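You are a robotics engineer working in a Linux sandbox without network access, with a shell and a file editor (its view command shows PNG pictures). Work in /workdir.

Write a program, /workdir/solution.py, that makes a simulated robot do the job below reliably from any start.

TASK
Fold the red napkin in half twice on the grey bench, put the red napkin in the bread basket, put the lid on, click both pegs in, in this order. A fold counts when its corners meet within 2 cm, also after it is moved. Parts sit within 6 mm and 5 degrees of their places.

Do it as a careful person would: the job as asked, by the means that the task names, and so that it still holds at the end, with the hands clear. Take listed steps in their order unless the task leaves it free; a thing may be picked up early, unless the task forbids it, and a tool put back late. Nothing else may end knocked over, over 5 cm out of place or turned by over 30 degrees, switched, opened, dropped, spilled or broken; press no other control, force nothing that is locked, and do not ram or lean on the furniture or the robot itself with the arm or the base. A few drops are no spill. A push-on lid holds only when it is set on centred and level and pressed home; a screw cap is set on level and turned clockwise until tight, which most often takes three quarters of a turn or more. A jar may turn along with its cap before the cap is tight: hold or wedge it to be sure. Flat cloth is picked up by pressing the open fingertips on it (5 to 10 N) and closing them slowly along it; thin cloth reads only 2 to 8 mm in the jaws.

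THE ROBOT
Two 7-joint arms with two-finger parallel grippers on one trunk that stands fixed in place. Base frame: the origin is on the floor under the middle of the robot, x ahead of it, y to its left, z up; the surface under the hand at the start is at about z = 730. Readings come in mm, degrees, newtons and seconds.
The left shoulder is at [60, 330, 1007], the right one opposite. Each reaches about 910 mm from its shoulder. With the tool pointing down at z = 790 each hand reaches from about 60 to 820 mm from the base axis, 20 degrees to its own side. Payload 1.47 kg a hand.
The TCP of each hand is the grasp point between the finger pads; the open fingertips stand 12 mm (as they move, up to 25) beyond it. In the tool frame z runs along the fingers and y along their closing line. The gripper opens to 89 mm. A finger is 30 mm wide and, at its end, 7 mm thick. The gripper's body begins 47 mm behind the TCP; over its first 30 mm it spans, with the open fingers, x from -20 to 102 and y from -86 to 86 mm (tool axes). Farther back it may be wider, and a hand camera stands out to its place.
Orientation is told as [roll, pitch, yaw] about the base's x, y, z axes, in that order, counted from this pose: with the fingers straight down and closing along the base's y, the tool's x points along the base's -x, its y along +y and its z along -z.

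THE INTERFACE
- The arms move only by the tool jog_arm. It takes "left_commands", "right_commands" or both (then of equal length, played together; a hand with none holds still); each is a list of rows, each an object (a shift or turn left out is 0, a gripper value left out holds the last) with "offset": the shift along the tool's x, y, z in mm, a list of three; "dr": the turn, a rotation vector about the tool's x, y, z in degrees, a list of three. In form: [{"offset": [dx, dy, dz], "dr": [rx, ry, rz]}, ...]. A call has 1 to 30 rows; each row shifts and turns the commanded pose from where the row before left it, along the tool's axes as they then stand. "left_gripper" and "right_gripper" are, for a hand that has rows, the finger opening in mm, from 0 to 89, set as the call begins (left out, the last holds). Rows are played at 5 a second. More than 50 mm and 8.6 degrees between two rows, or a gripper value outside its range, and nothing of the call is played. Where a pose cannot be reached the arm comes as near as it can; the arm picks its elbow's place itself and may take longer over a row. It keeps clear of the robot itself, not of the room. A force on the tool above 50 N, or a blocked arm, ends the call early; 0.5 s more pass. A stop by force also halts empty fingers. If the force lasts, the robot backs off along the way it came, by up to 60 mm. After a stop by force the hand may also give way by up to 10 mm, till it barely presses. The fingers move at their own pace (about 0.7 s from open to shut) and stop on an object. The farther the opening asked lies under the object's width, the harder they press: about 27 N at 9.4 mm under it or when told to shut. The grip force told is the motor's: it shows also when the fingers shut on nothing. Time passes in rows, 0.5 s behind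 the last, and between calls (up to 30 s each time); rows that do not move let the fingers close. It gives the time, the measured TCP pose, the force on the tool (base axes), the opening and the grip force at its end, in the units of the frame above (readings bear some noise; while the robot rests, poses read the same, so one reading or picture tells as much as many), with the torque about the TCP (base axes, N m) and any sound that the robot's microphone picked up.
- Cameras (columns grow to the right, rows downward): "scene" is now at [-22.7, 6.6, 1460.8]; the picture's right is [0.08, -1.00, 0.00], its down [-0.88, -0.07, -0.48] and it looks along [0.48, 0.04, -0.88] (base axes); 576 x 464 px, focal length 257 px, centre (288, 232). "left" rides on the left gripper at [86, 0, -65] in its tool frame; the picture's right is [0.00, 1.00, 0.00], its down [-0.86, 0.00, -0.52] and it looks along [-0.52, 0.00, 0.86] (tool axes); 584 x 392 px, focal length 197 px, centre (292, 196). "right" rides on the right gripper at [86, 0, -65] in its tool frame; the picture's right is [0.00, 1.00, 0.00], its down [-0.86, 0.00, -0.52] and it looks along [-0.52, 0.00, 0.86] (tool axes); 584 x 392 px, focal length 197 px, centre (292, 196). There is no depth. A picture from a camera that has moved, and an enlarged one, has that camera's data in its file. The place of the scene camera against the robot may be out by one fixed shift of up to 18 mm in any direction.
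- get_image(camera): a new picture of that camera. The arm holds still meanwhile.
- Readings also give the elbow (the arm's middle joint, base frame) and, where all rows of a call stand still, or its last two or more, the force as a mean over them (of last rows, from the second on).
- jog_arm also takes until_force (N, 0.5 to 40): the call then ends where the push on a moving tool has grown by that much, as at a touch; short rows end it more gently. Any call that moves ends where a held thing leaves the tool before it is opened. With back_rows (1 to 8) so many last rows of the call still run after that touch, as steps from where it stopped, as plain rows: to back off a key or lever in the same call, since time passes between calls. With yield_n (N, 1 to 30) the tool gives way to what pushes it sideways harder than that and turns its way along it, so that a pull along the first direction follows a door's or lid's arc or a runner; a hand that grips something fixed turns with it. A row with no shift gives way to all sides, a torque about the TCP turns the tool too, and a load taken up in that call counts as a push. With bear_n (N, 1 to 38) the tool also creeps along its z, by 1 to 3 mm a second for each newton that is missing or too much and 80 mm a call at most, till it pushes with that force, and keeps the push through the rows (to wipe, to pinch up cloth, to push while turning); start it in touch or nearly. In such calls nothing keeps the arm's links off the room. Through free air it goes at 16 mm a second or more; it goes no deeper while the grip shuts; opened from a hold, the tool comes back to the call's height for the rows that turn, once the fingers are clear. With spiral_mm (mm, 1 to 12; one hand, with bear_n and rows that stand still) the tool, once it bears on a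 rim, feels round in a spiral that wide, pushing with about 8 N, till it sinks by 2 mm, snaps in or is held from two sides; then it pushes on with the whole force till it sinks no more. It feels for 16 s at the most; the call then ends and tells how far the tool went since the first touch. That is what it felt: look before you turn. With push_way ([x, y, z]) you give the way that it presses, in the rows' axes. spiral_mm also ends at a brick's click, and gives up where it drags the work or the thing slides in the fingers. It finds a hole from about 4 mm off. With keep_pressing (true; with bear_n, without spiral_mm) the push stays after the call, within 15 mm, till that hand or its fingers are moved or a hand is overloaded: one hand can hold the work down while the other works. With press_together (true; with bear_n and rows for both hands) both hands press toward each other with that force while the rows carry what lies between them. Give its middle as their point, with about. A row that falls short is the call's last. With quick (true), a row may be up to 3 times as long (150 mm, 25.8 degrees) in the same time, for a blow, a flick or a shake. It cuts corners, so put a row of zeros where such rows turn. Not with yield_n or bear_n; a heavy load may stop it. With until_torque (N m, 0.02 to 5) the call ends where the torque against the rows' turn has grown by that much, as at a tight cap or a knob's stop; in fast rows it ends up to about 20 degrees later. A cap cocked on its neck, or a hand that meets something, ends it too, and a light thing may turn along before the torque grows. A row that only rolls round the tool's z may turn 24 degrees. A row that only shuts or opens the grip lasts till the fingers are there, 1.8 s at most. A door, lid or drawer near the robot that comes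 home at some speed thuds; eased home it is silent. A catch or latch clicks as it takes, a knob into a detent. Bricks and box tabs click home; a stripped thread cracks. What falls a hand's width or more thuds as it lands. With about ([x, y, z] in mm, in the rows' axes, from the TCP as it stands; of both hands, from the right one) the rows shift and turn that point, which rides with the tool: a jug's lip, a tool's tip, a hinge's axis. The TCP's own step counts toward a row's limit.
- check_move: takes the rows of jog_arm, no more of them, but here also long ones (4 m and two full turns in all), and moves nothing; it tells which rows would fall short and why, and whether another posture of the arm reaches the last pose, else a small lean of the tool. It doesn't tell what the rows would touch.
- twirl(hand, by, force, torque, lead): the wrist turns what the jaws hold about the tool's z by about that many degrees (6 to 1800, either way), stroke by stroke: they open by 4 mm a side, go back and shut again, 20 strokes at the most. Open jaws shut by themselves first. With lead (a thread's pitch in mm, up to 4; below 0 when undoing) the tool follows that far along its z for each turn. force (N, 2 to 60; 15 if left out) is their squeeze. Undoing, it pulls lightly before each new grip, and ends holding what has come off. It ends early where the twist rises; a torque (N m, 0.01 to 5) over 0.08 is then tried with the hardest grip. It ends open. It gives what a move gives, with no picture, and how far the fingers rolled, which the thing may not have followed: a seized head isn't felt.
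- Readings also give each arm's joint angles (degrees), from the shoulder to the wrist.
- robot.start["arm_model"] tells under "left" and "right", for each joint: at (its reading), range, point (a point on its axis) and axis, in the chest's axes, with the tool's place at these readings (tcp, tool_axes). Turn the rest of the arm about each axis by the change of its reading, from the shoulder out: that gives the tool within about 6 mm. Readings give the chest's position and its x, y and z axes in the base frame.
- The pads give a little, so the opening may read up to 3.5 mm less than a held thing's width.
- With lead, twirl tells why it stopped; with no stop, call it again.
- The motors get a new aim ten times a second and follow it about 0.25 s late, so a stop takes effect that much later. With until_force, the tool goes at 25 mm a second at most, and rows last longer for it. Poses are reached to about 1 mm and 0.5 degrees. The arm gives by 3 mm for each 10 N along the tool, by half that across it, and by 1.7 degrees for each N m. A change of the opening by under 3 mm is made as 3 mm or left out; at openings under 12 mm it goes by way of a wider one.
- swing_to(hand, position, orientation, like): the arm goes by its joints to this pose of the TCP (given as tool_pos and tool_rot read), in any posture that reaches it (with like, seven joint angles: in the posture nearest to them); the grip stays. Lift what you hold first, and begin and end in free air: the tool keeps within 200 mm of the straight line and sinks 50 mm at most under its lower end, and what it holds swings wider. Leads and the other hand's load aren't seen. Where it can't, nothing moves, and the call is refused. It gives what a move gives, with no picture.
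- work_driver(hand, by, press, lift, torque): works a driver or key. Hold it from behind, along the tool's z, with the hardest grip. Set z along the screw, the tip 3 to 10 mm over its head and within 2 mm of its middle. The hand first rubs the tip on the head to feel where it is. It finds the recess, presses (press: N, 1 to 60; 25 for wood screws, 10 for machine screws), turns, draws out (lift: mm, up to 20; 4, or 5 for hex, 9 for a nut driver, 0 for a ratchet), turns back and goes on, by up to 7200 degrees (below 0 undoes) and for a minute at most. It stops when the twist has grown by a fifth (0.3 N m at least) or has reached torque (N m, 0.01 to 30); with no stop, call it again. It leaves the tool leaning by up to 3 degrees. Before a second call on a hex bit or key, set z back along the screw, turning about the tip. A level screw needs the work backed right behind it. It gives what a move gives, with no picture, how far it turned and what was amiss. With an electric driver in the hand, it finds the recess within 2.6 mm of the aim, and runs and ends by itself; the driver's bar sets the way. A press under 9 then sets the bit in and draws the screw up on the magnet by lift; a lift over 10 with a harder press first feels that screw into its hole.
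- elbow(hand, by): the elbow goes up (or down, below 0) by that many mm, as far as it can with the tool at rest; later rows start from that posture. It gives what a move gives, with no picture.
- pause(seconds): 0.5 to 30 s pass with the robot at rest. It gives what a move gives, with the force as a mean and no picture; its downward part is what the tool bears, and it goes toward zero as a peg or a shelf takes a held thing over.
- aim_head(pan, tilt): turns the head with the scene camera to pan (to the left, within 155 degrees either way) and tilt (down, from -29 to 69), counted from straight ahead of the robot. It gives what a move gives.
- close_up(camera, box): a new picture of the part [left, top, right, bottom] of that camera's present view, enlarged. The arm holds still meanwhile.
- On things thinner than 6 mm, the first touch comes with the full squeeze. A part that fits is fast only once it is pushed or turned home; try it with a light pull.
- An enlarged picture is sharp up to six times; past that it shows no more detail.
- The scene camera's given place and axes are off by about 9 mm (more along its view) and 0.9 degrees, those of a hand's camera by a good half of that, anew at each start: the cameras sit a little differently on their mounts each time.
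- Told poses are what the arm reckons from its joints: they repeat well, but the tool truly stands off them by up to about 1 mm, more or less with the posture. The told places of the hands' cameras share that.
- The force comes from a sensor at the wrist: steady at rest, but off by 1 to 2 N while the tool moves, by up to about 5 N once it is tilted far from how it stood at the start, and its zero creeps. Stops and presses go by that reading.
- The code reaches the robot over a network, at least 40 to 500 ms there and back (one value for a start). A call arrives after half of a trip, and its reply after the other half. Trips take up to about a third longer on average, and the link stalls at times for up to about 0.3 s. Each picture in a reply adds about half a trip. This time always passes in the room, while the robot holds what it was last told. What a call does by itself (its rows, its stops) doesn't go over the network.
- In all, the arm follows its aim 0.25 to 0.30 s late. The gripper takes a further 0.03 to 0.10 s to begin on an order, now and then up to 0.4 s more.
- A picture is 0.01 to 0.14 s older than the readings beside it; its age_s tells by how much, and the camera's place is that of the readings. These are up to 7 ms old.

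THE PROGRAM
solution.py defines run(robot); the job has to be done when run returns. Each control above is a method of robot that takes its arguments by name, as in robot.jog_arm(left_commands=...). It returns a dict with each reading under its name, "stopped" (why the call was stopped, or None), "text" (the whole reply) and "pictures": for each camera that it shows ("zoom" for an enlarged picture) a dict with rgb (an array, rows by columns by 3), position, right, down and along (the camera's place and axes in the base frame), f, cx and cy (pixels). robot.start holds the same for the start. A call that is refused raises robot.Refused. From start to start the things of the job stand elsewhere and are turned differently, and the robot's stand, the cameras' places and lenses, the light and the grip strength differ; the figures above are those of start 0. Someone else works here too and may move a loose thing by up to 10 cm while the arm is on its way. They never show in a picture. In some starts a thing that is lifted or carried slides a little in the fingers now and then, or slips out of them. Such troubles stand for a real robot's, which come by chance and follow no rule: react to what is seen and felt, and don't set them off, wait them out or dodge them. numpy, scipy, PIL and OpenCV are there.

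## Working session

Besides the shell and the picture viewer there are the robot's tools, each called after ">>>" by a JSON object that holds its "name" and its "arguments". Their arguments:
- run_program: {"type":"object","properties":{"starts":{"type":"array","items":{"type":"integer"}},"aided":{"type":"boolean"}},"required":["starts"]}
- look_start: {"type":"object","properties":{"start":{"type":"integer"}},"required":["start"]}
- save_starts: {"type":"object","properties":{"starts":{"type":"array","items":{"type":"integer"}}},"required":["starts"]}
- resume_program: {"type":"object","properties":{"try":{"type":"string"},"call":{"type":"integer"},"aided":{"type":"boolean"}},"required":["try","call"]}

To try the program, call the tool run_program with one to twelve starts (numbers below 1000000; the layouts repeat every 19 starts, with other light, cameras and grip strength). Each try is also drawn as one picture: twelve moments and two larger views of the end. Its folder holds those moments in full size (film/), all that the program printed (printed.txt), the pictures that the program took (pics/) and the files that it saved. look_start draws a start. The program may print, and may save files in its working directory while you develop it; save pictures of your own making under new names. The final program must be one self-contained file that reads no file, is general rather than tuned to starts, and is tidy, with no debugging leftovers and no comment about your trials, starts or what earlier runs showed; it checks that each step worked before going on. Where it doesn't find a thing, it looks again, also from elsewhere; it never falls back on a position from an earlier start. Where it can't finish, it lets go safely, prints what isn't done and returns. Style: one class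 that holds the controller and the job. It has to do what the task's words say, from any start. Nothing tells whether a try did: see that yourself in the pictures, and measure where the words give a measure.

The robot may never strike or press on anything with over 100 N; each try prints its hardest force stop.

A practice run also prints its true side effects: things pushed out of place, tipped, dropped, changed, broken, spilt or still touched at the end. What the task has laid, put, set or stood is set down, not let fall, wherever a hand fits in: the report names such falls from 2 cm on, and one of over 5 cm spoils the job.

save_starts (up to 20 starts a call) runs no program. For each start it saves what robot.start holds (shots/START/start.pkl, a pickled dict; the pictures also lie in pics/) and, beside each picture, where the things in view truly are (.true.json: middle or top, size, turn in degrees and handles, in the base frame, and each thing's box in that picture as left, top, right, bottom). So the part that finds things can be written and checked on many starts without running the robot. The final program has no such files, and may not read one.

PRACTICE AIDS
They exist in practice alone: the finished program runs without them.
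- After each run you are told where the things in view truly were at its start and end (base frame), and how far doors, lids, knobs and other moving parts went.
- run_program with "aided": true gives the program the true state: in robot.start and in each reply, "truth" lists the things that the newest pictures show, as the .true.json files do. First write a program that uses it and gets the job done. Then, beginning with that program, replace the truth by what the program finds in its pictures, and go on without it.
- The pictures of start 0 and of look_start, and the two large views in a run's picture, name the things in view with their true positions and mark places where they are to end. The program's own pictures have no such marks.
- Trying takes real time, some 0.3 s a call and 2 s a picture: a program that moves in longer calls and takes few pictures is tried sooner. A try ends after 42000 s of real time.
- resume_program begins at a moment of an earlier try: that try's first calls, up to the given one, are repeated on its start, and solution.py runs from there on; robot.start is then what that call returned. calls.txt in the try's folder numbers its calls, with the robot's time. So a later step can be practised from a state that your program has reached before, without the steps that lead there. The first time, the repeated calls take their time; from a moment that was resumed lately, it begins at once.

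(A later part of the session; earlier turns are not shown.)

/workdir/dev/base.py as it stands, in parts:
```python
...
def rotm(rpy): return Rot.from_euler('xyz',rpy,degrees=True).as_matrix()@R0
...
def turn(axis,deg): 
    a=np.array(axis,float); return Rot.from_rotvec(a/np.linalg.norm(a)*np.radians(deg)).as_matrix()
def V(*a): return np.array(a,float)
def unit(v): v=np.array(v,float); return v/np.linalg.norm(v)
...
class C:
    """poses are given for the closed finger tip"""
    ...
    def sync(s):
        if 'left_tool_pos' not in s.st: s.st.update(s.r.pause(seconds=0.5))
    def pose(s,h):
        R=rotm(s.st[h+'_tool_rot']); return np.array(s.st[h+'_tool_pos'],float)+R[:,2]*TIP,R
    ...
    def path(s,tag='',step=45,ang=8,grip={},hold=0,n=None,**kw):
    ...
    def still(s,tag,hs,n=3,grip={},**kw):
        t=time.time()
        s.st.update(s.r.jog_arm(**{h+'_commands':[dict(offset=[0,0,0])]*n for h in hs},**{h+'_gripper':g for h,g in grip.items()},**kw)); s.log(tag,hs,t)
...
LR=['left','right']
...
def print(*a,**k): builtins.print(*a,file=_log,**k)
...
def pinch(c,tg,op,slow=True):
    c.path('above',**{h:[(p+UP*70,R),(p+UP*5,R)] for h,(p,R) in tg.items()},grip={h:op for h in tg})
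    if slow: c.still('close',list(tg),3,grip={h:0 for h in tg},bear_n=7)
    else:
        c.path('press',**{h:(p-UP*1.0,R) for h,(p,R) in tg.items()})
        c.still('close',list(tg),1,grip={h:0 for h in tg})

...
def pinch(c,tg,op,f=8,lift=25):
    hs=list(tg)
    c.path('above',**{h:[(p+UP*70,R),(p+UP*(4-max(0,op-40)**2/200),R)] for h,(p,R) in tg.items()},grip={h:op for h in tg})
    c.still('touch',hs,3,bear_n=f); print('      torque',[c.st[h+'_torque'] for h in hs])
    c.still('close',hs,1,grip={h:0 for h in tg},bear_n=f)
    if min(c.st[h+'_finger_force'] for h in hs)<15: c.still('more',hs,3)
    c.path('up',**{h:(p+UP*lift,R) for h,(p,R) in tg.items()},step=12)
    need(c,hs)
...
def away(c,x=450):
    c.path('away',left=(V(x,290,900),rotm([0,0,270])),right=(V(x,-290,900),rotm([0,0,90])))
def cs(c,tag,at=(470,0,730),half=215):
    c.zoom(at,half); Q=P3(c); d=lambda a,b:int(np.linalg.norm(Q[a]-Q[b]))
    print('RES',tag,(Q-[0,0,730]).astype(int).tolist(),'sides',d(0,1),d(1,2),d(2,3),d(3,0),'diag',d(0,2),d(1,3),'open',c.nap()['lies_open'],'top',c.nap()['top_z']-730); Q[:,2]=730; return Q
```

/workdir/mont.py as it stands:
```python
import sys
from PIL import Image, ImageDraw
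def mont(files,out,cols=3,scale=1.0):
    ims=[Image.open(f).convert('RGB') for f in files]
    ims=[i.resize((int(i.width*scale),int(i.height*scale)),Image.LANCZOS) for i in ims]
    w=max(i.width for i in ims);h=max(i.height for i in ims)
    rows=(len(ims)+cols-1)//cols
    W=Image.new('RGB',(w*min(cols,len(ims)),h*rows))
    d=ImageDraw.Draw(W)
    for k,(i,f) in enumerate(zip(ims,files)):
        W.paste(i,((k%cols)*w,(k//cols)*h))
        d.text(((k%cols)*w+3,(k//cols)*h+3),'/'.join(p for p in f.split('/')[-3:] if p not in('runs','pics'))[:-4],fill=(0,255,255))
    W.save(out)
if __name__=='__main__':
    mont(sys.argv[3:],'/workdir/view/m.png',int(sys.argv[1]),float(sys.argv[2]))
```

>>> {"name": "resume_program", "arguments": {"try": "016_start171", "call": 56, "aided": true}}

```text
start 171: the program ran to its end; ended at 111 s after 13 calls; force stops 0; side effects: bread napkin is still touched; picture: runs/017_start171/film.png
truly, at the start (base frame, mm): red napkin middle [426.0, 38.0, 750.0], its own corners [[520.0, 85.0, 731.0], [451.0, -18.0, 731.0], [446.0, -89.0, 735.0], [336.0, 157.0, 731.0]], 30% lying open; grey bench top [475.0, 40.0, 730.0], turned -90.0 degrees; bread basket top [450.0, -345.0, 734.0], turned -55.0 degrees; bread basket middle [450.0, -345.0, 757.0], turned -55.0 degrees; woven basket lid middle [383.0, 411.0, 757.0], turned -104.0 degrees; red lid peg middle [394.0, 187.0, 740.0], turned 7.0 degrees; red lid peg middle [235.0, 171.0, 740.0], turned -21.0 degrees
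truly, at the end (base frame, mm): red napkin middle [550.0, -47.0, 741.0], its own corners [[471.0, 42.0, 732.0], [472.0, 23.0, 731.0], [470.0, -2.0, 731.0], [482.0, 36.0, 732.0]], 23% lying open; grey bench top [475.0, 40.0, 730.0], turned -90.0 degrees; bread basket top [450.0, -345.0, 734.0], turned -55.0 degrees; bread basket middle [450.0, -345.0, 757.0], turned -55.0 degrees; woven basket lid middle [383.0, 411.0, 757.0], turned -104.0 degrees; red lid peg middle [392.0, 203.0, 741.0], turned 97.0 degrees; red lid peg middle [234.0, 169.0, 741.0], turned -110.0 degrees
```

```bash
cd /workdir; grep -E "RES|Error|2026|>" runs/017*/log.txt | cut -c1-110; python3 mont.py 3 .85 $(ls runs/017*/pics/*zoom.png | tail -6)
```

```text
Mon Dec 28 19:22:46 2026
RES -65 160 [[495, 82, 3], [492, 55, 5], [502, 53, 10], [493, 90, 19]] sides 27 11 39 18 diag 30 37 open 0.06 
RES -35 147 [[494, 85, 2], [491, 56, 1], [508, 48, 2], [497, 81, 9]] sides 29 18 35 8 diag 39 26 open 0.07 top
RES -5 135 [[474, 39, 1], [476, 19, 1], [479, -6, 1], [484, 37, 2]] sides 20 25 43 10 diag 45 19 open 0.1 top 
RES 30 100 [[472, 41, 1], [473, 22, 1], [472, -3, 1], [482, 38, 2]] sides 19 25 42 10 diag 44 18 open 0.14 top
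RES 60 70 [[472, 42, 1], [473, 23, 1], [471, -2, 1], [482, 40, 2]] sides 19 25 43 10 diag 44 19 open 0.18 top 
RES 95 35 [[471, 42, 2], [472, 23, 1], [470, -2, 1], [482, 36, 2]] sides 19 25 39 12 diag 44 16 open 0.23 top 
Mon Dec 28 19:23:58 2026
```

View /workdir/view/m.png

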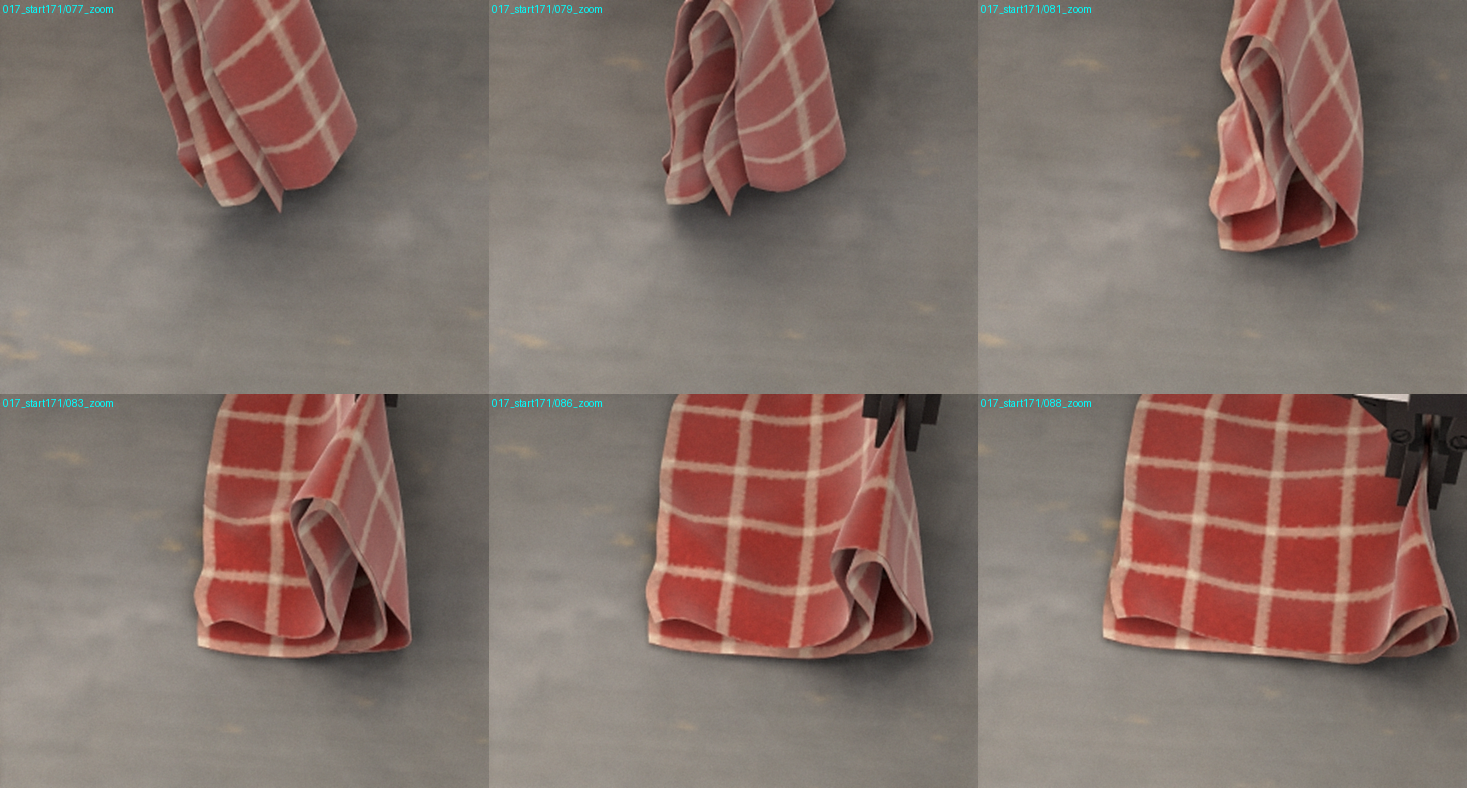

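```bash
cd /workdir; cat > dev/e13.py <<'E'
def main(robot):
    c=C(robot); c.sync(); print(time.ctime())
    h='right'; R=rotm([0,0,90]); y=-80
    way=lambda w:[(V(x,y,730+z),R) for x,z in w]
    c.path('out',right=way([(300,200),(150,190),(150,70)]),hold=2); cs(c,'edge',(185,y,730),150)
    c.path('lay',right=way([(230,55),(340,45),(375,14)]),step=25); cs(c,'laid',(300,y,730),130)
    c.still('open',[h],1,grip={h:44})
    c.path('off',right=way([(390,25),(395,80)])+[(V(400,-280,920),R)])
    P=cs(c,'fold2',(300,y,730),130)
    print(time.ctime())
E
cat dev/base.py dev/e13.py > solution.py
```

```text
(no output)
```

>>> {"name": "resume_program", "arguments": {"try": "016_start171", "call": 56, "aided": true}}

```text
start 171: the program ran to its end; ended at 115 s after 8 calls; force stops 0; side effects: none; picture: runs/018_start171/film.png
truly, at the start (base frame, mm): red napkin middle [426.0, 38.0, 750.0], its own corners [[520.0, 85.0, 731.0], [451.0, -18.0, 731.0], [446.0, -89.0, 735.0], [336.0, 157.0, 731.0]], 30% lying open; grey bench top [475.0, 40.0, 730.0], turned -90.0 degrees; bread basket top [450.0, -345.0, 734.0], turned -55.0 degrees; bread basket middle [450.0, -345.0, 757.0], turned -55.0 degrees; woven basket lid middle [383.0, 411.0, 757.0], turned -104.0 degrees; red lid peg middle [394.0, 187.0, 740.0], turned 7.0 degrees; red lid peg middle [235.0, 171.0, 740.0], turned -21.0 degrees
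truly, at the end (base frame, mm): red napkin middle [324.0, -77.0, 733.0], its own corners [[238.0, -2.0, 731.0], [231.0, -7.0, 735.0], [236.0, -6.0, 737.0], [255.0, 0.0, 733.0]], 26% lying open; grey bench top [475.0, 40.0, 730.0], turned -90.0 degrees; bread basket top [450.0, -345.0, 734.0], turned -55.0 degrees; bread basket middle [450.0, -345.0, 757.0], turned -55.0 degrees; woven basket lid middle [383.0, 411.0, 757.0], turned -104.0 degrees; red lid peg middle [392.0, 203.0, 741.0], turned 97.0 degrees; red lid peg middle [234.0, 169.0, 741.0], turned -110.0 degrees
```

```bash
cd /workdir; grep -E "RES|Error|2026|>|right" runs/018*/log.txt | cut -c1-150; python3 mont.py 3 .85 $(ls runs/018*/pics/*zoom.png | tail -3); tail -1 runs/018*/calls.txt
```

```text
Mon Dec 28 19:28:17 2026
     right [149.6 -80.1 799. ] [-0.2, 0.0, 90.1] F [0.3, -0.2, -0.4] open 3.9 4.1 J [46, -29, 29, 168, 21, 40, 145]
RES edge [[113, -4, 11], [93, -16, 14], [68, -21, 11], [157, -4, 11]] sides 23 25 90 44 diag 48 65 open 0.15 top 103.0
     right [375.7 -80.5 743.4] [0.1, 0.0, 90.0] F [0.0, -0.3, 0.8] open 3.9 4.0 J [21, 11, 16, 143, -6, 27, 133]
RES laid [[238, -2, 1], [231, -7, 5], [235, -6, 7], [255, 0, 3]] sides 9 4 21 17 diag 7 25 open 0.22 top 47.0
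     right [375.4 -80.5 743.4] [0.0, 0.0, 90.0] F [0.5, -0.5, 0.2] open 44.1 0.1 J [21, 10, 16, 143, -6, 27, 133]
     right [ 400.1 -278.5  918.8] [0.1, -0.1, 90.0] F [0.4, -0.5, 0.0] open 44.1 0.0 J [8, -23, 1, 144, 0, 60, 98]
RES fold2 [[238, -2, 1], [231, -7, 5], [236, -6, 7], [255, 0, 3]] sides 9 5 20 17 diag 7 25 open 0.26 top 22.0
Mon Dec 28 19:29:41 2026
64 115.1 s close_up
```

View /workdir/view/m.png

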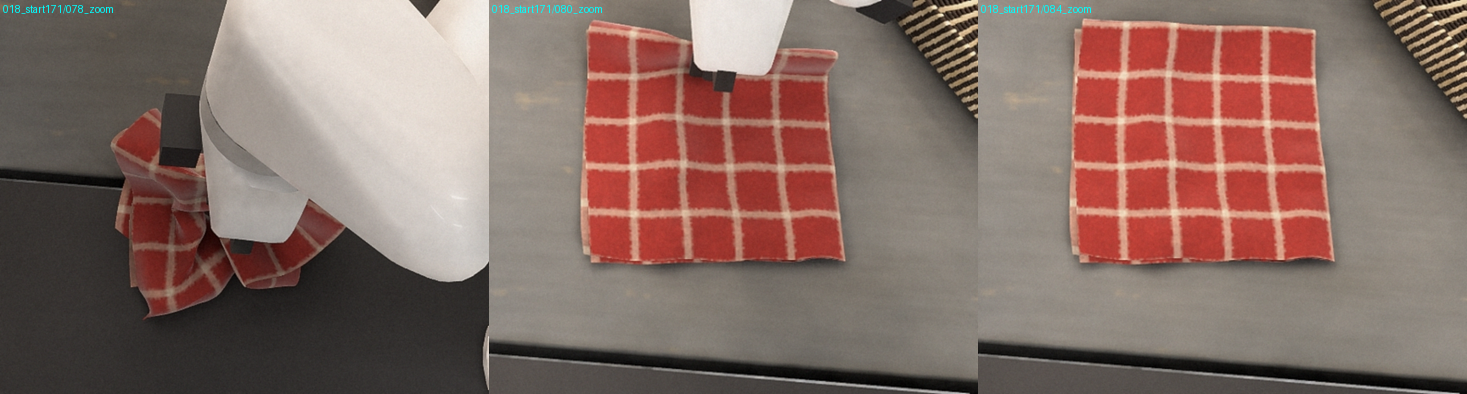

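```bash
cd /workdir; cat > dev/e14.py <<'E'
def main(robot):
    c=C(robot); c.sync(); print(time.ctime())
    P=cs(c,'start',(320,140,730),50)
    cs(c,'start',(320,-110,730),70)
    Rl=rotm([0,0,270]); Rr=rotm([0,0,90])
    def iron(i,j,f):
        e=unit(P[i]-P[j]); 
        c.path('over',left=[(P[i]-e*75+UP*45,Rl),(P[i]-e*75+UP*5,Rl)],right=[(P[j]+e*180+UP*45,Rr),(P[j]+e*180+UP*5,Rr)],grip=dict(left=0,right=0))
        c.still('pin',['right'],3,bear_n=25,keep_pressing=True)
        c.still('touch',['left'],3,bear_n=f)
        c.path('pull',left=(c.pose('left')[0]+e*90,None),step=10,bear_n=f)
        c.path('up',**{h:(c.pose(h)[0]+UP*45,None) for h in LR}); away(c)
    iron(3,1,4)
    P=cs(c,'ironed',(320,140,730),50); cs(c,'ironed')
    print(time.ctime())
E
cat dev/base.py dev/e14.py > solution.py
```

```text
(no output)
```

>>> {"name": "resume_program", "arguments": {"try": "015_start171", "call": 39, "aided": true}}

```text
start 171: the program ran to its end; ended at 77 s after 11 calls; force stops 0; side effects: none; picture: runs/019_start171/film.png
truly, at the start (base frame, mm): red napkin middle [426.0, 38.0, 750.0], its own corners [[520.0, 85.0, 731.0], [451.0, -18.0, 731.0], [446.0, -89.0, 735.0], [336.0, 157.0, 731.0]], 30% lying open; grey bench top [475.0, 40.0, 730.0], turned -90.0 degrees; bread basket top [450.0, -345.0, 734.0], turned -55.0 degrees; bread basket middle [450.0, -345.0, 757.0], turned -55.0 degrees; woven basket lid middle [383.0, 411.0, 757.0], turned -104.0 degrees; red lid peg middle [394.0, 187.0, 740.0], turned 7.0 degrees; red lid peg middle [235.0, 171.0, 740.0], turned -21.0 degrees
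truly, at the end (base frame, mm): red napkin middle [463.0, -3.0, 734.0], its own corners [[594.0, 183.0, 731.0], [623.0, -160.0, 731.0], [316.0, -157.0, 731.0], [347.0, 164.0, 731.0]], 80% lying open; grey bench top [475.0, 40.0, 730.0], turned -90.0 degrees; bread basket top [450.0, -345.0, 734.0], turned -55.0 degrees; bread basket middle [450.0, -345.0, 757.0], turned -55.0 degrees; woven basket lid middle [383.0, 411.0, 757.0], turned -104.0 degrees; red lid peg middle [392.0, 203.0, 741.0], turned 97.0 degrees; red lid peg middle [234.0, 169.0, 741.0], turned -110.0 degrees
```

```bash
cd /workdir; grep -E "RES|Error|2026|>" runs/019*/log.txt | cut -c1-150; grep -A1 -E "pull|pin" runs/019*/log.txt | cut -c1-110;  python3 mont.py 2 .9 $(ls runs/019*/pics/*zoom.png | tail -4); tail -1 runs/019*/calls.txt
```

```text
Mon Dec 28 19:30:29 2026
RES start [[633, 167, 2], [625, -173, 1], [315, -168, 1], [305, 165, 1]] sides 340 310 333 328 diag 461 465 open 0.95 top 17.0
RES start [[633, 167, 2], [625, -173, 1], [315, -168, 1], [305, 165, 1]] sides 340 310 333 328 diag 461 465 open 0.95 top 17.0
RES ironed [[594, 183, 1], [623, -160, 1], [316, -157, 1], [347, 164, 1]] sides 344 307 322 247 diag 439 425 open 0.8 top 24.0
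RES ironed [[594, 183, 1], [623, -160, 1], [316, -157, 1], [347, 164, 1]] sides 344 307 322 247 diag 439 425 open 0.8 top 24.0
Mon Dec 28 19:31:21 2026
[68.5 real 4.9] pin 
     right [504.8 -41.8 729.1] [-0.3, 0.0, 89.7] F [-4.6, -2.3, 19.6] open 0.0 21.3 J [23, 30, 10, 115, -9, 36
--
[72.5 real 18.1] pull 
     left [299.9 171.4 731.2] [0.7, -0.7, -90.0] F [6.2, -6.9, 2.8] open 0.0 20.4 J [4, -6, 32, 167, 11, 17, 1
50 76.9 s close_up
```

View /workdir/view/m.png

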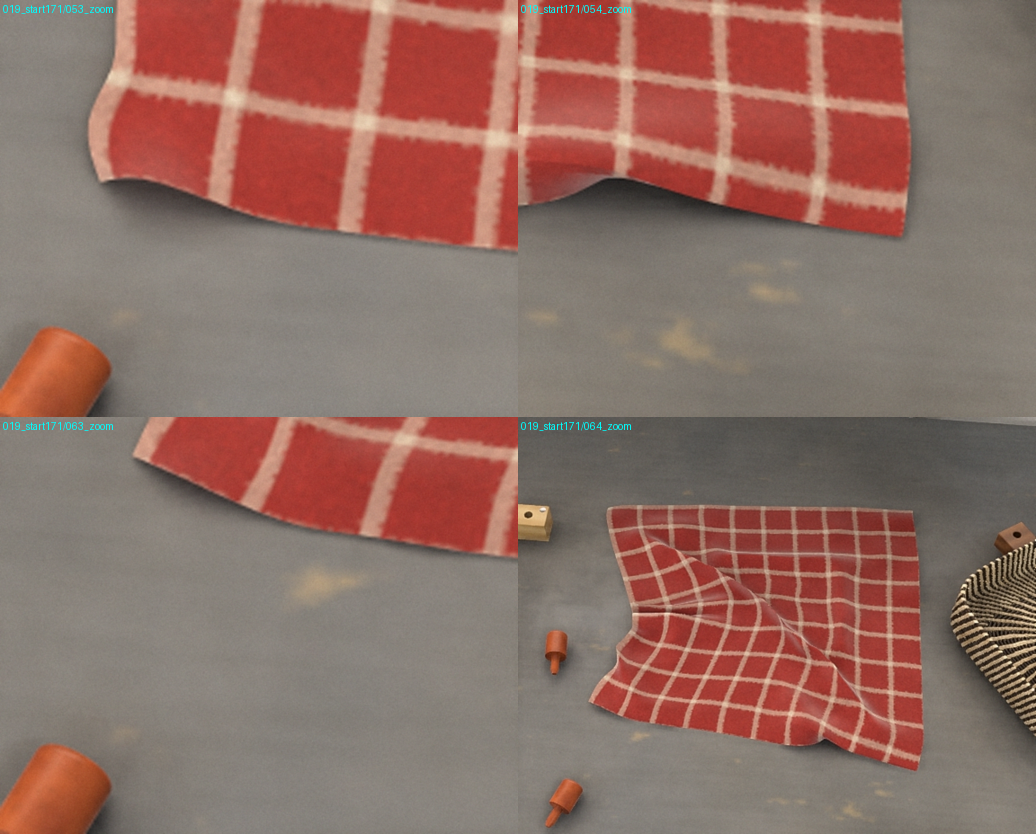

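```bash
cd /workdir; cat > dev/e15.py <<'E'
def main(robot):
    c=C(robot); c.sync(); print(time.ctime())
    Rl=rotm([0,0,270]); Rr=rotm([0,0,90])
    P=cs(c,'start')
    for side,tail,back in [('far',25,30),('near',40,40)]:
        op=70
        A,B=(P[0],P[1]) if side=='far' else (P[3],P[2])
        e=unit(A-B); d=np.cross(e,UP)*(1 if side=='far' else -1)
        tg=dict(left=(A-e*20-d*(tail+op/2),Rl),right=(B+e*20-d*(tail+op/2),Rr))
        print('RES',pinch(c,tg,op,lift=0))
        def both(way): return {h:[(p+d*x+UP*z,R) for x,z in way] for h,(p,R) in tg.items()}
        c.path('lift',**both([(-20,60),(-120,180)]),step=35,hold=1)
        c.path('lay',**both([(-10,70),(25,tail+5),(25-back,4)]),step=30); cs(c,'landed')
        c.still('touch',LR,2,bear_n=4)
        c.path('open',**{h:(c.pose(h)[0]+d*(op/2+10),None) for h in LR},n=4,grip=dict(left=op,right=op),bear_n=4)
        c.path('up',**{h:(c.pose(h)[0]+UP*45,None) for h in LR}); away(c)
        P=cs(c,side)
    print(time.ctime())
E
cat dev/base.py dev/e15.py > solution.py
```

```text
(no output)
```

>>> {"name": "resume_program", "arguments": {"try": "015_start171", "call": 39, "aided": true}}

```text
start 171: the program ran to its end; ended at 109 s after 24 calls; force stops 0; side effects: none; picture: runs/020_start171/film.png
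truly, at the start (base frame, mm): red napkin middle [426.0, 38.0, 750.0], its own corners [[520.0, 85.0, 731.0], [451.0, -18.0, 731.0], [446.0, -89.0, 735.0], [336.0, 157.0, 731.0]], 30% lying open; grey bench top [475.0, 40.0, 730.0], turned -90.0 degrees; bread basket top [450.0, -345.0, 734.0], turned -55.0 degrees; bread basket middle [450.0, -345.0, 757.0], turned -55.0 degrees; woven basket lid middle [383.0, 411.0, 757.0], turned -104.0 degrees; red lid peg middle [394.0, 187.0, 740.0], turned 7.0 degrees; red lid peg middle [235.0, 171.0, 740.0], turned -21.0 degrees
truly, at the end (base frame, mm): red napkin middle [489.0, -10.0, 735.0], its own corners [[579.0, 160.0, 731.0], [583.0, -180.0, 731.0], [384.0, -171.0, 731.0], [397.0, 146.0, 731.0]], 60% lying open; grey bench top [475.0, 40.0, 730.0], turned -90.0 degrees; bread basket top [450.0, -345.0, 734.0], turned -55.0 degrees; bread basket middle [450.0, -345.0, 757.0], turned -55.0 degrees; woven basket lid middle [383.0, 411.0, 757.0], turned -104.0 degrees; red lid peg middle [392.0, 203.0, 741.0], turned 97.0 degrees; red lid peg middle [234.0, 169.0, 741.0], turned -110.0 degrees
```

```bash
cd /workdir; grep -E "RES|Error|2026|>" runs/020*/log.txt | cut -c1-170; grep -A2 -E "\] open" runs/020*/log.txt | cut -c1-110;  python3 mont.py 2 .9 $(ls runs/020*/pics/*zoom.png | tail -4)
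```

```text
Mon Dec 28 19:32:20 2026
RES start [[633, 167, 2], [625, -173, 1], [315, -168, 1], [305, 165, 1]] sides 340 310 333 328 diag 461 465 open 0.95 top 17.0
RES [3.3, 2.7]
RES landed [[578, 165, 0], [563, -172, 0], [337, -162, 1], [363, 171, 1]] sides 337 226 334 215 diag 406 397 open 0.71 top 26.0
RES far [[585, 164, 1], [592, -174, 1], [359, -180, 1], [365, 157, 1]] sides 338 233 337 220 diag 411 401 open 0.72 top 20.0
RES [3.3, 2.7]
RES landed [[579, 161, 1], [583, -180, 1], [407, -180, 1], [416, 151, 1]] sides 341 176 331 163 diag 381 370 open 0.52 top 34.0
RES near [[579, 160, 1], [583, -180, 1], [384, -171, 1], [397, 146, 1]] sides 340 199 317 182 diag 384 375 open 0.6 top 29.0
Mon Dec 28 19:36:28 2026
     left [572.8 149.3 727.3] [-0.1, -0.1, -90.1] F [0.3, 0.3, 0.1] open 69.9 0.0 J [4, 33, 16, 111, -14, 38, 
     right [ 566.2 -153.8  727.6] [0.0, 0.1, 89.5] F [0.1, -0.1, -0.2] open 69.9 0.1 J [14, 31, 5, 113, -5, 36
[67.9 real 4.6] touch 
     left [573.4 149.2 724.8] [0.0, -0.1, -90.1] F [-1.6, 0.7, 6.6] open 70.8 2.2 J [4, 34, 16, 110, -14, 38, 
     right [ 566.8 -153.2  723.6] [0.0, 0.1, 89.6] F [-1.1, -0.3, 4.5] open 70.5 1.2 J [14, 32, 5, 113, -5, 36
[73.6 real 40.4] close 
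     left [574.8 148.5 731.2] [0.2, -0.1, -89.7] F [-1.1, 0.0, 9.4] open 3.3 4.3 J [5, 33, 16, 110, -14, 38, 1
     right [ 568.5 -152.   729.5] [-0.4, 0.0, 89.7] F [-0.9, -0.5, 7.8] open 2.7 6.0 J [14, 31, 5, 113, -5, 36
RES [3.3, 2.7]
[75.9 real 19.2] lift 
     left [451.  152.9 904.9] [-0.4, 0.0, -90.2] F [-0.1, -0.1, -0.1] open 3.3 3.8 J [3, -5, 21, 129, 2, 57, 1
     right [ 444.2 -149.4  905.8] [0.5, 0.0, 89.7] F [0.2, 0.1, 0.1] open 2.4 5.1 J [16, -6, 8, 130, 1, 57, 11
[79.4 real 28.1] lay 
     left [570.7 147.4 738.7] [0.7, -0.1, -90.2] F [0.9, -0.3, 5.6] open 4.5 7.4 J [4, 31, 16, 112, -14, 38, 1
     right [ 560.7 -151.1  733.2] [0.0, 0.1, 90.2] F [-0.2, 0.4, 1.8] open 2.7 7.0 J [15, 30, 5, 114, -4, 36, 
   NAP [[578.0, 165.0, 730.0], [563.0, -172.0, 730.0], [337.0, -162.0, 731.0], [363.0, 171.0, 731.0]] 0.71 756
RES landed [[578, 165, 0], [563, -172, 0], [337, -162, 1], [363, 171, 1]] sides 337 226 334 215 diag 406 397 o
--
     left [569.8 147.7 739.1] [0.7, 0.0, -90.2] F [1.3, -0.6, 4.4] open 4.5 7.0 J [4, 31, 16, 112, -14, 38, 11
     right [ 560.8 -150.7  732. ] [0.0, 0.1, 90.2] F [-0.2, 0.5, 2.5] open 2.7 6.7 J [15, 30, 4, 114, -4, 36, 
[82.2 real 9.2] open 
     left [612.2 147.4 735.2] [0.0, -0.1, -90.2] F [-0.1, -0.2, 0.0] open 69.6 0.1 J [5, 38, 15, 101, -14, 43,
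     right [ 606.1 -152.5  730.9] [0.1, 0.2, 90.2] F [0.1, -0.7, 0.1] open 69.6 0.1 J [15, 36, 4, 103, -4, 41,
[84.1 real 6.9] up 
     left [611.9 147.9 780.2] [0.0, -0.1, -90.2] F [0.2, 0.0, -0.2] open 69.6 0.0 J [4, 33, 16, 100, -12, 48, 
     right [ 606.3 -152.4  776. ] [0.1, 0.2, 90.2] F [-0.2, -0.3, 0.2] open 69.6 0.0 J [15, 32, 4, 102, -3, 46
[86.8 real 3.1] away 
     left [450.  288.4 900.2] [0.0, 0.0, -89.8] F [0.0, -0.3, 0.2] open 69.6 0.0 J [-8, -12, 14, 137, 4, 55, 9
     right [ 449.3 -288.9  900.9] [0.0, 0.0, 90.1] F [-0.2, -0.5, 0.1] open 69.6 0.0 J [6, -12, 0, 137, 0, 55,
   NAP [[585.0, 164.0, 731.0], [592.0, -174.0, 731.0], [359.0, -180.0, 731.0], [365.0, 157.0, 731.0]] 0.72 750
RES far [[585, 164, 1], [592, -174, 1], [359, -180, 1], [365, 157, 1]] sides 338 233 337 220 diag 411 401 open
--
     left [439.  136.8 726.3] [-0.1, 0.0, -90.1] F [0.0, 0.2, -0.3] open 69.6 0.1 J [4, 18, 21, 138, -14, 26, 
     right [ 435.2 -162.3  728.1] [0.0, 0.1, 90.1] F [-0.5, -0.8, 0.0] open 69.6 0.0 J [15, 14, 9, 141, -5, 25
[90.7 real 5.1] touch 
     left [440.6 136.4 724.8] [-0.2, 0.1, -90.1] F [-2.7, 1.5, 10.6] open 70.8 3.6 J [5, 18, 21, 137, -14, 27,
     right [ 435.8 -162.   724. ] [0.1, 0.1, 90.1] F [-1.5, -0.9, 5.7] open 69.9 1.7 J [15, 15, 9, 141, -6, 24
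[96.4 real 36.5] close 
     left [440.3 135.3 731.1] [0.3, 0.1, -90.1] F [-1.7, -0.1, 7.7] open 3.3 3.6 J [5, 17, 21, 138, -14, 27, 1
     right [ 437.2 -160.8  730.5] [-0.3, -0.6, 90.1] F [-0.4, 1.4, 7.3] open 2.7 27.5 J [14, 14, 9, 141, -4, 2
RES [3.3, 2.7]
[99.5 real 20.5] lift 
     left [559.3 134.5 905.2] [-0.1, 0.0, -90.0] F [0.0, -0.1, 0.1] open 2.1 27.8 J [2, 16, 22, 105, -6, 61, 1
     right [ 552.7 -162.6  904.5] [0.1, 0.5, 90.1] F [-0.3, 0.0, -0.4] open 2.4 27.8 J [12, 12, 7, 109, -2, 60
[102.2 real 16.5] lay 
     left [454.6 136.  734. ] [0.0, 0.0, -90.1] F [-0.2, -0.2, 0.2] open 2.1 28.4 J [6, 18, 19, 135, -12, 28, 
     right [ 448.8 -161.9  735.5] [0.2, -0.1, 89.6] F [-0.4, -0.4, 1.0] open 2.4 28.5 J [15, 15, 8, 138, -4, 2
   NAP [[579.0, 161.0, 731.0], [583.0, -180.0, 731.0], [407.0, -180.0, 731.0], [416.0, 151.0, 731.0]] 0.52 764
RES landed [[579, 161, 1], [583, -180, 1], [407, -180, 1], [416, 151, 1]] sides 341 176 331 163 diag 381 370 o
--
     left [454.6 135.6 732.5] [0.0, 0.0, -90.0] F [-1.1, 0.3, 3.8] open 2.1 28.1 J [6, 18, 19, 135, -12, 28, 1
     right [ 448.8 -162.1  734.3] [0.2, -0.1, 89.6] F [-0.3, -0.5, 2.5] open 2.4 27.4 J [15, 15, 8, 138, -4, 2
[104.9 real 9.0] open 
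     left [409.1 136.9 730.6] [-0.1, 0.1, -90.0] F [0.1, 0.0, 0.0] open 69.9 0.0 J [7, 13, 20, 144, -11, 25, 1
     right [ 403.7 -161.6  733.1] [0.3, -0.1, 89.6] F [0.3, 0.2, 0.2] open 69.6 0.1 J [16, 9, 9, 147, -3, 24, 
[106.0 real 4.3] up 
     left [409.2 136.3 776.3] [0.0, 0.0, -90.0] F [0.2, 0.1, -0.2] open 69.9 0.0 J [6, 5, 23, 143, -3, 33, 122
     right [ 403.5 -161.6  778.1] [0.3, -0.1, 89.6] F [0.0, -0.7, -0.3] open 69.6 0.0 J [16, 1, 10, 146, 0, 32
[108.5 real 3.2] away 
     left [450.6 288.9 898.7] [-0.1, 0.1, -90.0] F [0.4, 0.3, 0.2] open 69.9 0.0 J [-5, -12, 10, 137, 2, 55, 9
     right [ 450.6 -288.2  900.8] [-0.3, 0.2, 90.2] F [0.4, -0.7, 0.1] open 69.6 0.0 J [7, -12, 0, 137, 0, 55,
   NAP [[579.0, 160.0, 731.0], [583.0, -180.0, 731.0], [384.0, -171.0, 731.0], [397.0, 146.0, 731.0]] 0.6 759.
RES near [[579, 160, 1], [583, -180, 1], [384, -171, 1], [397, 146, 1]] sides 340 199 317 182 diag 384 375 ope
```

View /workdir/view/m.png

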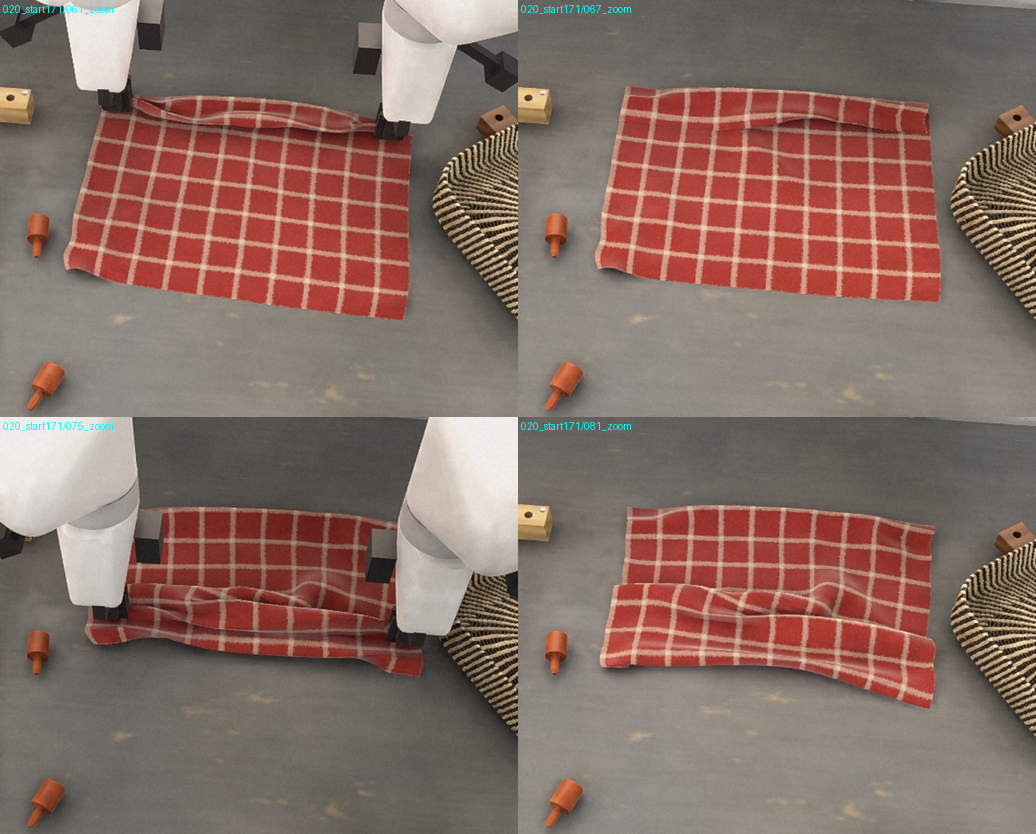

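```bash
cd /workdir; cat > dev/e16.py <<'E'
def main(robot):
    c=C(robot); c.sync(); print(time.ctime())
    h='right'; R=rotm([0,0,90]); op=60
    p=V(408+8-op/2,-86,730)
    c.path('above',right=[(p+UP*70,R),(p+UP*12,R)],grip={h:op})
    c.still('touch',[h],3,bear_n=8); robot.close_up(camera='right',box=[192,130,392,280])
    c.still('close',[h],1,grip={h:0},bear_n=8); robot.close_up(camera='right',box=[192,130,392,280]); print('RES',c.pose(h)[0],c.st['right_opening'],c.st['right_finger_force'])
    c.path('lift',right=[(p+V(-20,0,50),R),(p+V(-100,0,200),R)],step=25,hold=2); cs(c,'hang',(290,-86,830),130)
    B=V(450,-345,730); d=V(np.cos(np.radians(-55)),np.sin(np.radians(-55)),0); R=rotm([0,0,35])
    R=rotm([0,0,125]); d=V(np.cos(np.radians(215)),np.sin(np.radians(215)),0)
    way=lambda w:[(B+d*s+UP*z,R) for s,z in w]
    c.path('over',right=way([(-170,230),(-170,170)]),hold=1); cs(c,'before',B-d*150+UP*80,150)
    c.path('in',right=way([(-90,125),(-20,100)]),step=25); cs(c,'rim',B-d*60+UP*50,150)
    c.path('in',right=way([(30,65),(65,22)]),step=25); cs(c,'in',B+UP*20,150)
    c.still('open',[h],1,grip={h:30})
    c.path('off',right=way([(70,90)])+[(V(300,-450,950),R)]); cs(c,'end',B+UP*20,150)
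    print(time.ctime())
E
cat dev/base.py dev/e16.py > solution.py
```

```text
(no output)
```

>>> {"name": "resume_program", "arguments": {"try": "018_start171", "call": 64, "aided": true}}

```text
start 171: the program ran to its end; ended at 136 s after 17 calls; force stops 0; side effects: none; picture: runs/021_start171/film.png
truly, at the start (base frame, mm): red napkin middle [426.0, 38.0, 750.0], its own corners [[520.0, 85.0, 731.0], [451.0, -18.0, 731.0], [446.0, -89.0, 735.0], [336.0, 157.0, 731.0]], 30% lying open; grey bench top [475.0, 40.0, 730.0], turned -90.0 degrees; bread basket top [450.0, -345.0, 734.0], turned -55.0 degrees; bread basket middle [450.0, -345.0, 757.0], turned -55.0 degrees; woven basket lid middle [383.0, 411.0, 757.0], turned -104.0 degrees; red lid peg middle [394.0, 187.0, 740.0], turned 7.0 degrees; red lid peg middle [235.0, 171.0, 740.0], turned -21.0 degrees
truly, at the end (base frame, mm): red napkin middle [443.0, -336.0, 739.0], its own corners [[474.0, -223.0, 743.0], [481.0, -224.0, 735.0], [404.0, -235.0, 742.0], [476.0, -231.0, 740.0]], 28% lying open; grey bench top [475.0, 40.0, 730.0], turned -90.0 degrees; bread basket top [450.0, -345.0, 734.0], turned -55.0 degrees; bread basket middle [450.0, -345.0, 757.0], turned -55.0 degrees; woven basket lid middle [383.0, 411.0, 757.0], turned -104.0 degrees; red lid peg middle [392.0, 203.0, 741.0], turned 97.0 degrees; red lid peg middle [234.0, 169.0, 741.0], turned -110.0 degrees
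```

```bash
cd /workdir; grep -E "RES|Error|2026|>" runs/021*/log.txt | cut -c1-170;  python3 mont.py 4 .65 $(ls runs/021*/pics/*zoom.png | tail -7)
```

```text
Mon Dec 28 19:42:19 2026
RES [386.94348083 -85.51265783 731.00019039] 3.6 27.6
RES hang [[292, -18, 34], [273, -10, 34], [278, -14, 76], [303, -8, 46]] sides 20 42 39 19 diag 44 32 open 0.08 top 213.0
RES before [[556, -191, 7], [539, -204, 6], [541, -193, 50], [560, -173, 20]] sides 21 45 40 22 diag 45 39 open 0.08 top 186.0
RES rim [[529, -190, 22], [519, -205, 10], [449, -225, 5], [527, -195, 27]] sides 21 72 86 7 diag 88 21 open 0.22 top 117.0
RES in [[474, -223, 13], [481, -224, 5], [404, -235, 12], [476, -231, 10]] sides 10 78 72 8 diag 71 9 open 0.25 top 40.0
RES end [[474, -223, 13], [481, -224, 5], [404, -235, 12], [476, -231, 10]] sides 10 78 72 8 diag 71 9 open 0.28 top 29.0
Mon Dec 28 19:44:32 2026
```

View /workdir/view/m.png

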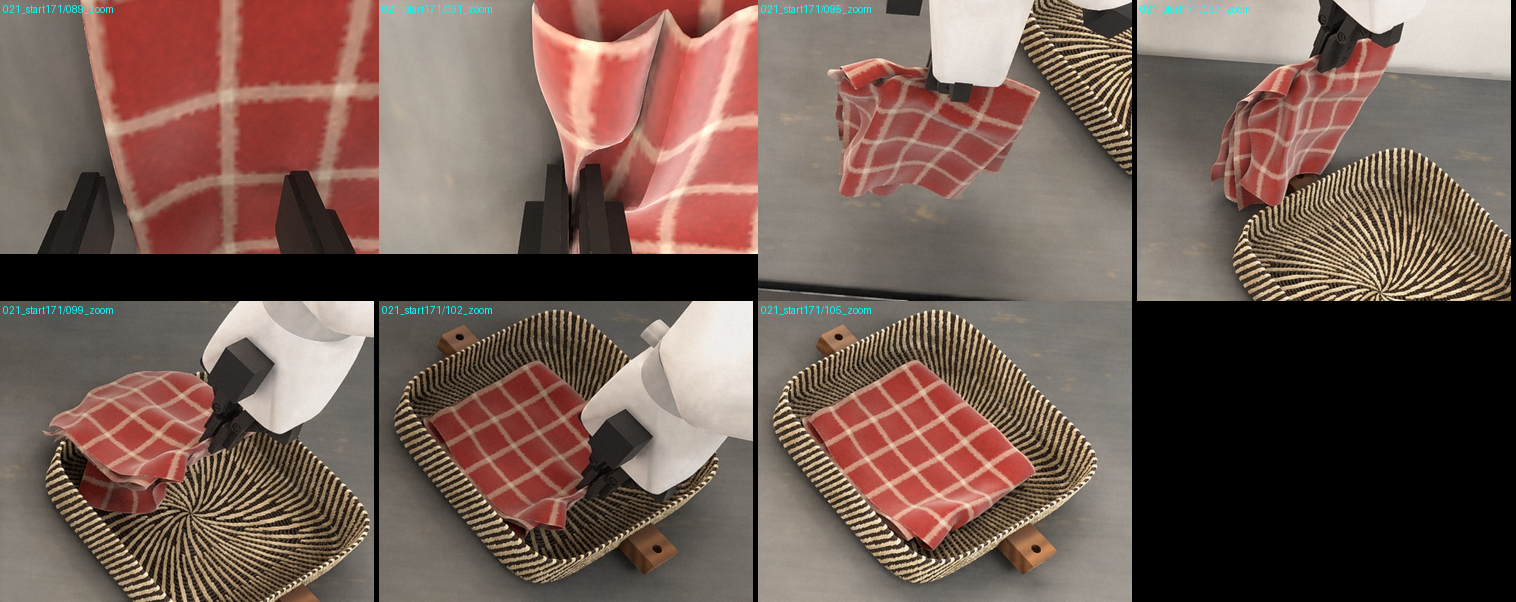

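```bash
cd /workdir; cat > dev/e17.py <<'E'
def main(robot):
    c=C(robot); c.sync(); print(time.ctime())
    h='right'; R=turn([0,1,0],4)@rotm([0,0,90]); op=48; d=V(1,0,0)
    p=V(408+10-op/2,-86,730)
    c.path('above',right=[(p+UP*70,R),(p+UP*10,R)],grip={h:op})
    c.still('touch',[h],4,bear_n=15); robot.close_up(camera='right',box=[192,130,392,280])
    print('RES',c.pose(h)[0],c.st['right_torque'])
    for g in (36,24,12,0):
        c.path('close',right=(c.pose(h)[0]-d*(c.st['right_opening']-max(g,6))/2,None),n=2,hold=1,grip={h:g},bear_n=15)
        print('RES',c.pose(h)[0].round(1),c.st['right_opening'],c.st['right_finger_force'],c.st['right_ft_force'])
        robot.close_up(camera='right',box=[192,130,392,280])
    cs(c,'pinched',(300,-86,730),130)
    c.path('lift',right=[(p+V(-40,0,50),R),(p+V(-120,0,200),R)],step=25,hold=2); cs(c,'hang',(290,-86,830),130)
    print(time.ctime())
E
cat dev/base.py dev/e17.py > solution.py
```

```text
(no output)
```

>>> {"name": "resume_program", "arguments": {"try": "018_start171", "call": 64, "aided": true}}

```text
start 171: the program ran to its end; ended at 130 s after 15 calls; force stops 0; side effects: bread napkin is still touched; picture: runs/022_start171/film.png
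truly, at the start (base frame, mm): red napkin middle [426.0, 38.0, 750.0], its own corners [[520.0, 85.0, 731.0], [451.0, -18.0, 731.0], [446.0, -89.0, 735.0], [336.0, 157.0, 731.0]], 30% lying open; grey bench top [475.0, 40.0, 730.0], turned -90.0 degrees; bread basket top [450.0, -345.0, 734.0], turned -55.0 degrees; bread basket middle [450.0, -345.0, 757.0], turned -55.0 degrees; woven basket lid middle [383.0, 411.0, 757.0], turned -104.0 degrees; red lid peg middle [394.0, 187.0, 740.0], turned 7.0 degrees; red lid peg middle [235.0, 171.0, 740.0], turned -21.0 degrees
truly, at the end (base frame, mm): red napkin middle [269.0, -87.0, 858.0], its own corners [[268.0, -39.0, 753.0], [249.0, -32.0, 754.0], [266.0, -21.0, 791.0], [282.0, -39.0, 782.0]], 9% lying open; grey bench top [475.0, 40.0, 730.0], turned -90.0 degrees; bread basket top [450.0, -345.0, 734.0], turned -55.0 degrees; bread basket middle [450.0, -345.0, 757.0], turned -55.0 degrees; woven basket lid middle [383.0, 411.0, 757.0], turned -104.0 degrees; red lid peg middle [392.0, 203.0, 741.0], turned 97.0 degrees; red lid peg middle [234.0, 169.0, 741.0], turned -110.0 degrees
```

```bash
cd /workdir; grep -E "RES|Error|2026|>" runs/022*/log.txt | cut -c1-170;  python3 mont.py 4 .65 $(ls runs/022*/pics/*zoom.png | tail -7)
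```

```text
Mon Dec 28 19:45:27 2026
RES [396.14294724 -86.33486149 727.35500129] [-0.08, 0.09, 0.02]
RES [392.7 -85.4 729.5] 37.2 2.3 [5.7, -0.7, 10.5]
RES [386.2 -84.5 730.2] 24.9 3.4 [4.3, -1.3, 15.6]
RES [379.1 -84.  730.6] 14.7 8.2 [4.1, -0.2, 13.8]
RES [374.7 -83.7 730.7] 11.7 26.7 [4.5, 0.8, 13.9]
RES pinched [[244, 9, 1], [238, 6, 4], [245, 7, 6], [262, 9, 2]] sides 7 7 17 18 diag 5 24 open 0.22 top 30.0
RES hang [[268, -39, 23], [248, -32, 24], [265, -22, 60], [281, -39, 52]] sides 21 41 24 31 diag 40 43 open 0.09 top 224.0
Mon Dec 28 19:47:12 2026
```

View /workdir/view/m.png

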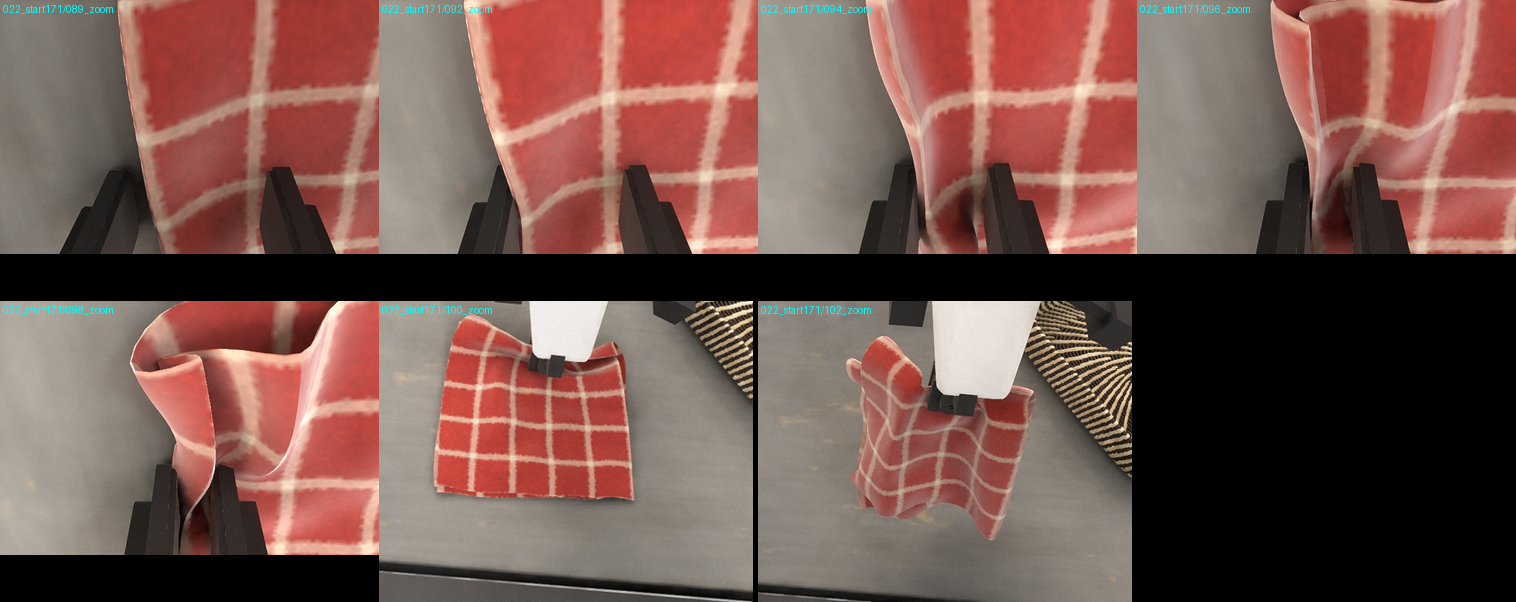

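```bash
cd /workdir; cat > dev/e18.py <<'E'
def main(robot):
    c=C(robot); c.sync(); print(time.ctime())
    h='right'; R=rotm([0,0,90]); op=85
    p=V(322,-70,730)
    c.path('above',right=[(p+UP*70,R),(p+UP*2,R)],grip={h:op})
    c.still('touch',[h],4,bear_n=12)
    c.still('close',[h],1,grip={h:0},bear_n=12); robot.close_up(camera='right',box=[192,130,392,280]); print('RES',c.pose(h)[0],c.st['right_opening'],c.st['right_finger_force'])
    cs(c,'pinched',(300,-86,730),130)
    c.path('lift',right=[(p+V(0,0,140),R)],step=25,hold=2); cs(c,'hang',(320,-86,830),130)
    B=V(450,-345,730); R=rotm([0,0,125]); d=V(np.cos(np.radians(215)),np.sin(np.radians(215)),0); n=np.cross(d,UP)
    way=lambda w:[(B+n*16+d*s+UP*z,R) for s,z in w]
    c.path('over',right=way([(0,150),(0,60)]),hold=1); cs(c,'before',B+UP*30,150)
    c.path('in',right=way([(0,14)]),step=15); cs(c,'in',B+UP*20,150)
    c.still('open',[h],1,grip={h:60})
    c.path('off',right=way([(0,90)])+[(V(300,-450,950),R)]); cs(c,'end',B+UP*20,150)
    print(time.ctime())
E
cat dev/base.py dev/e18.py > solution.py
```

```text
(no output)
```

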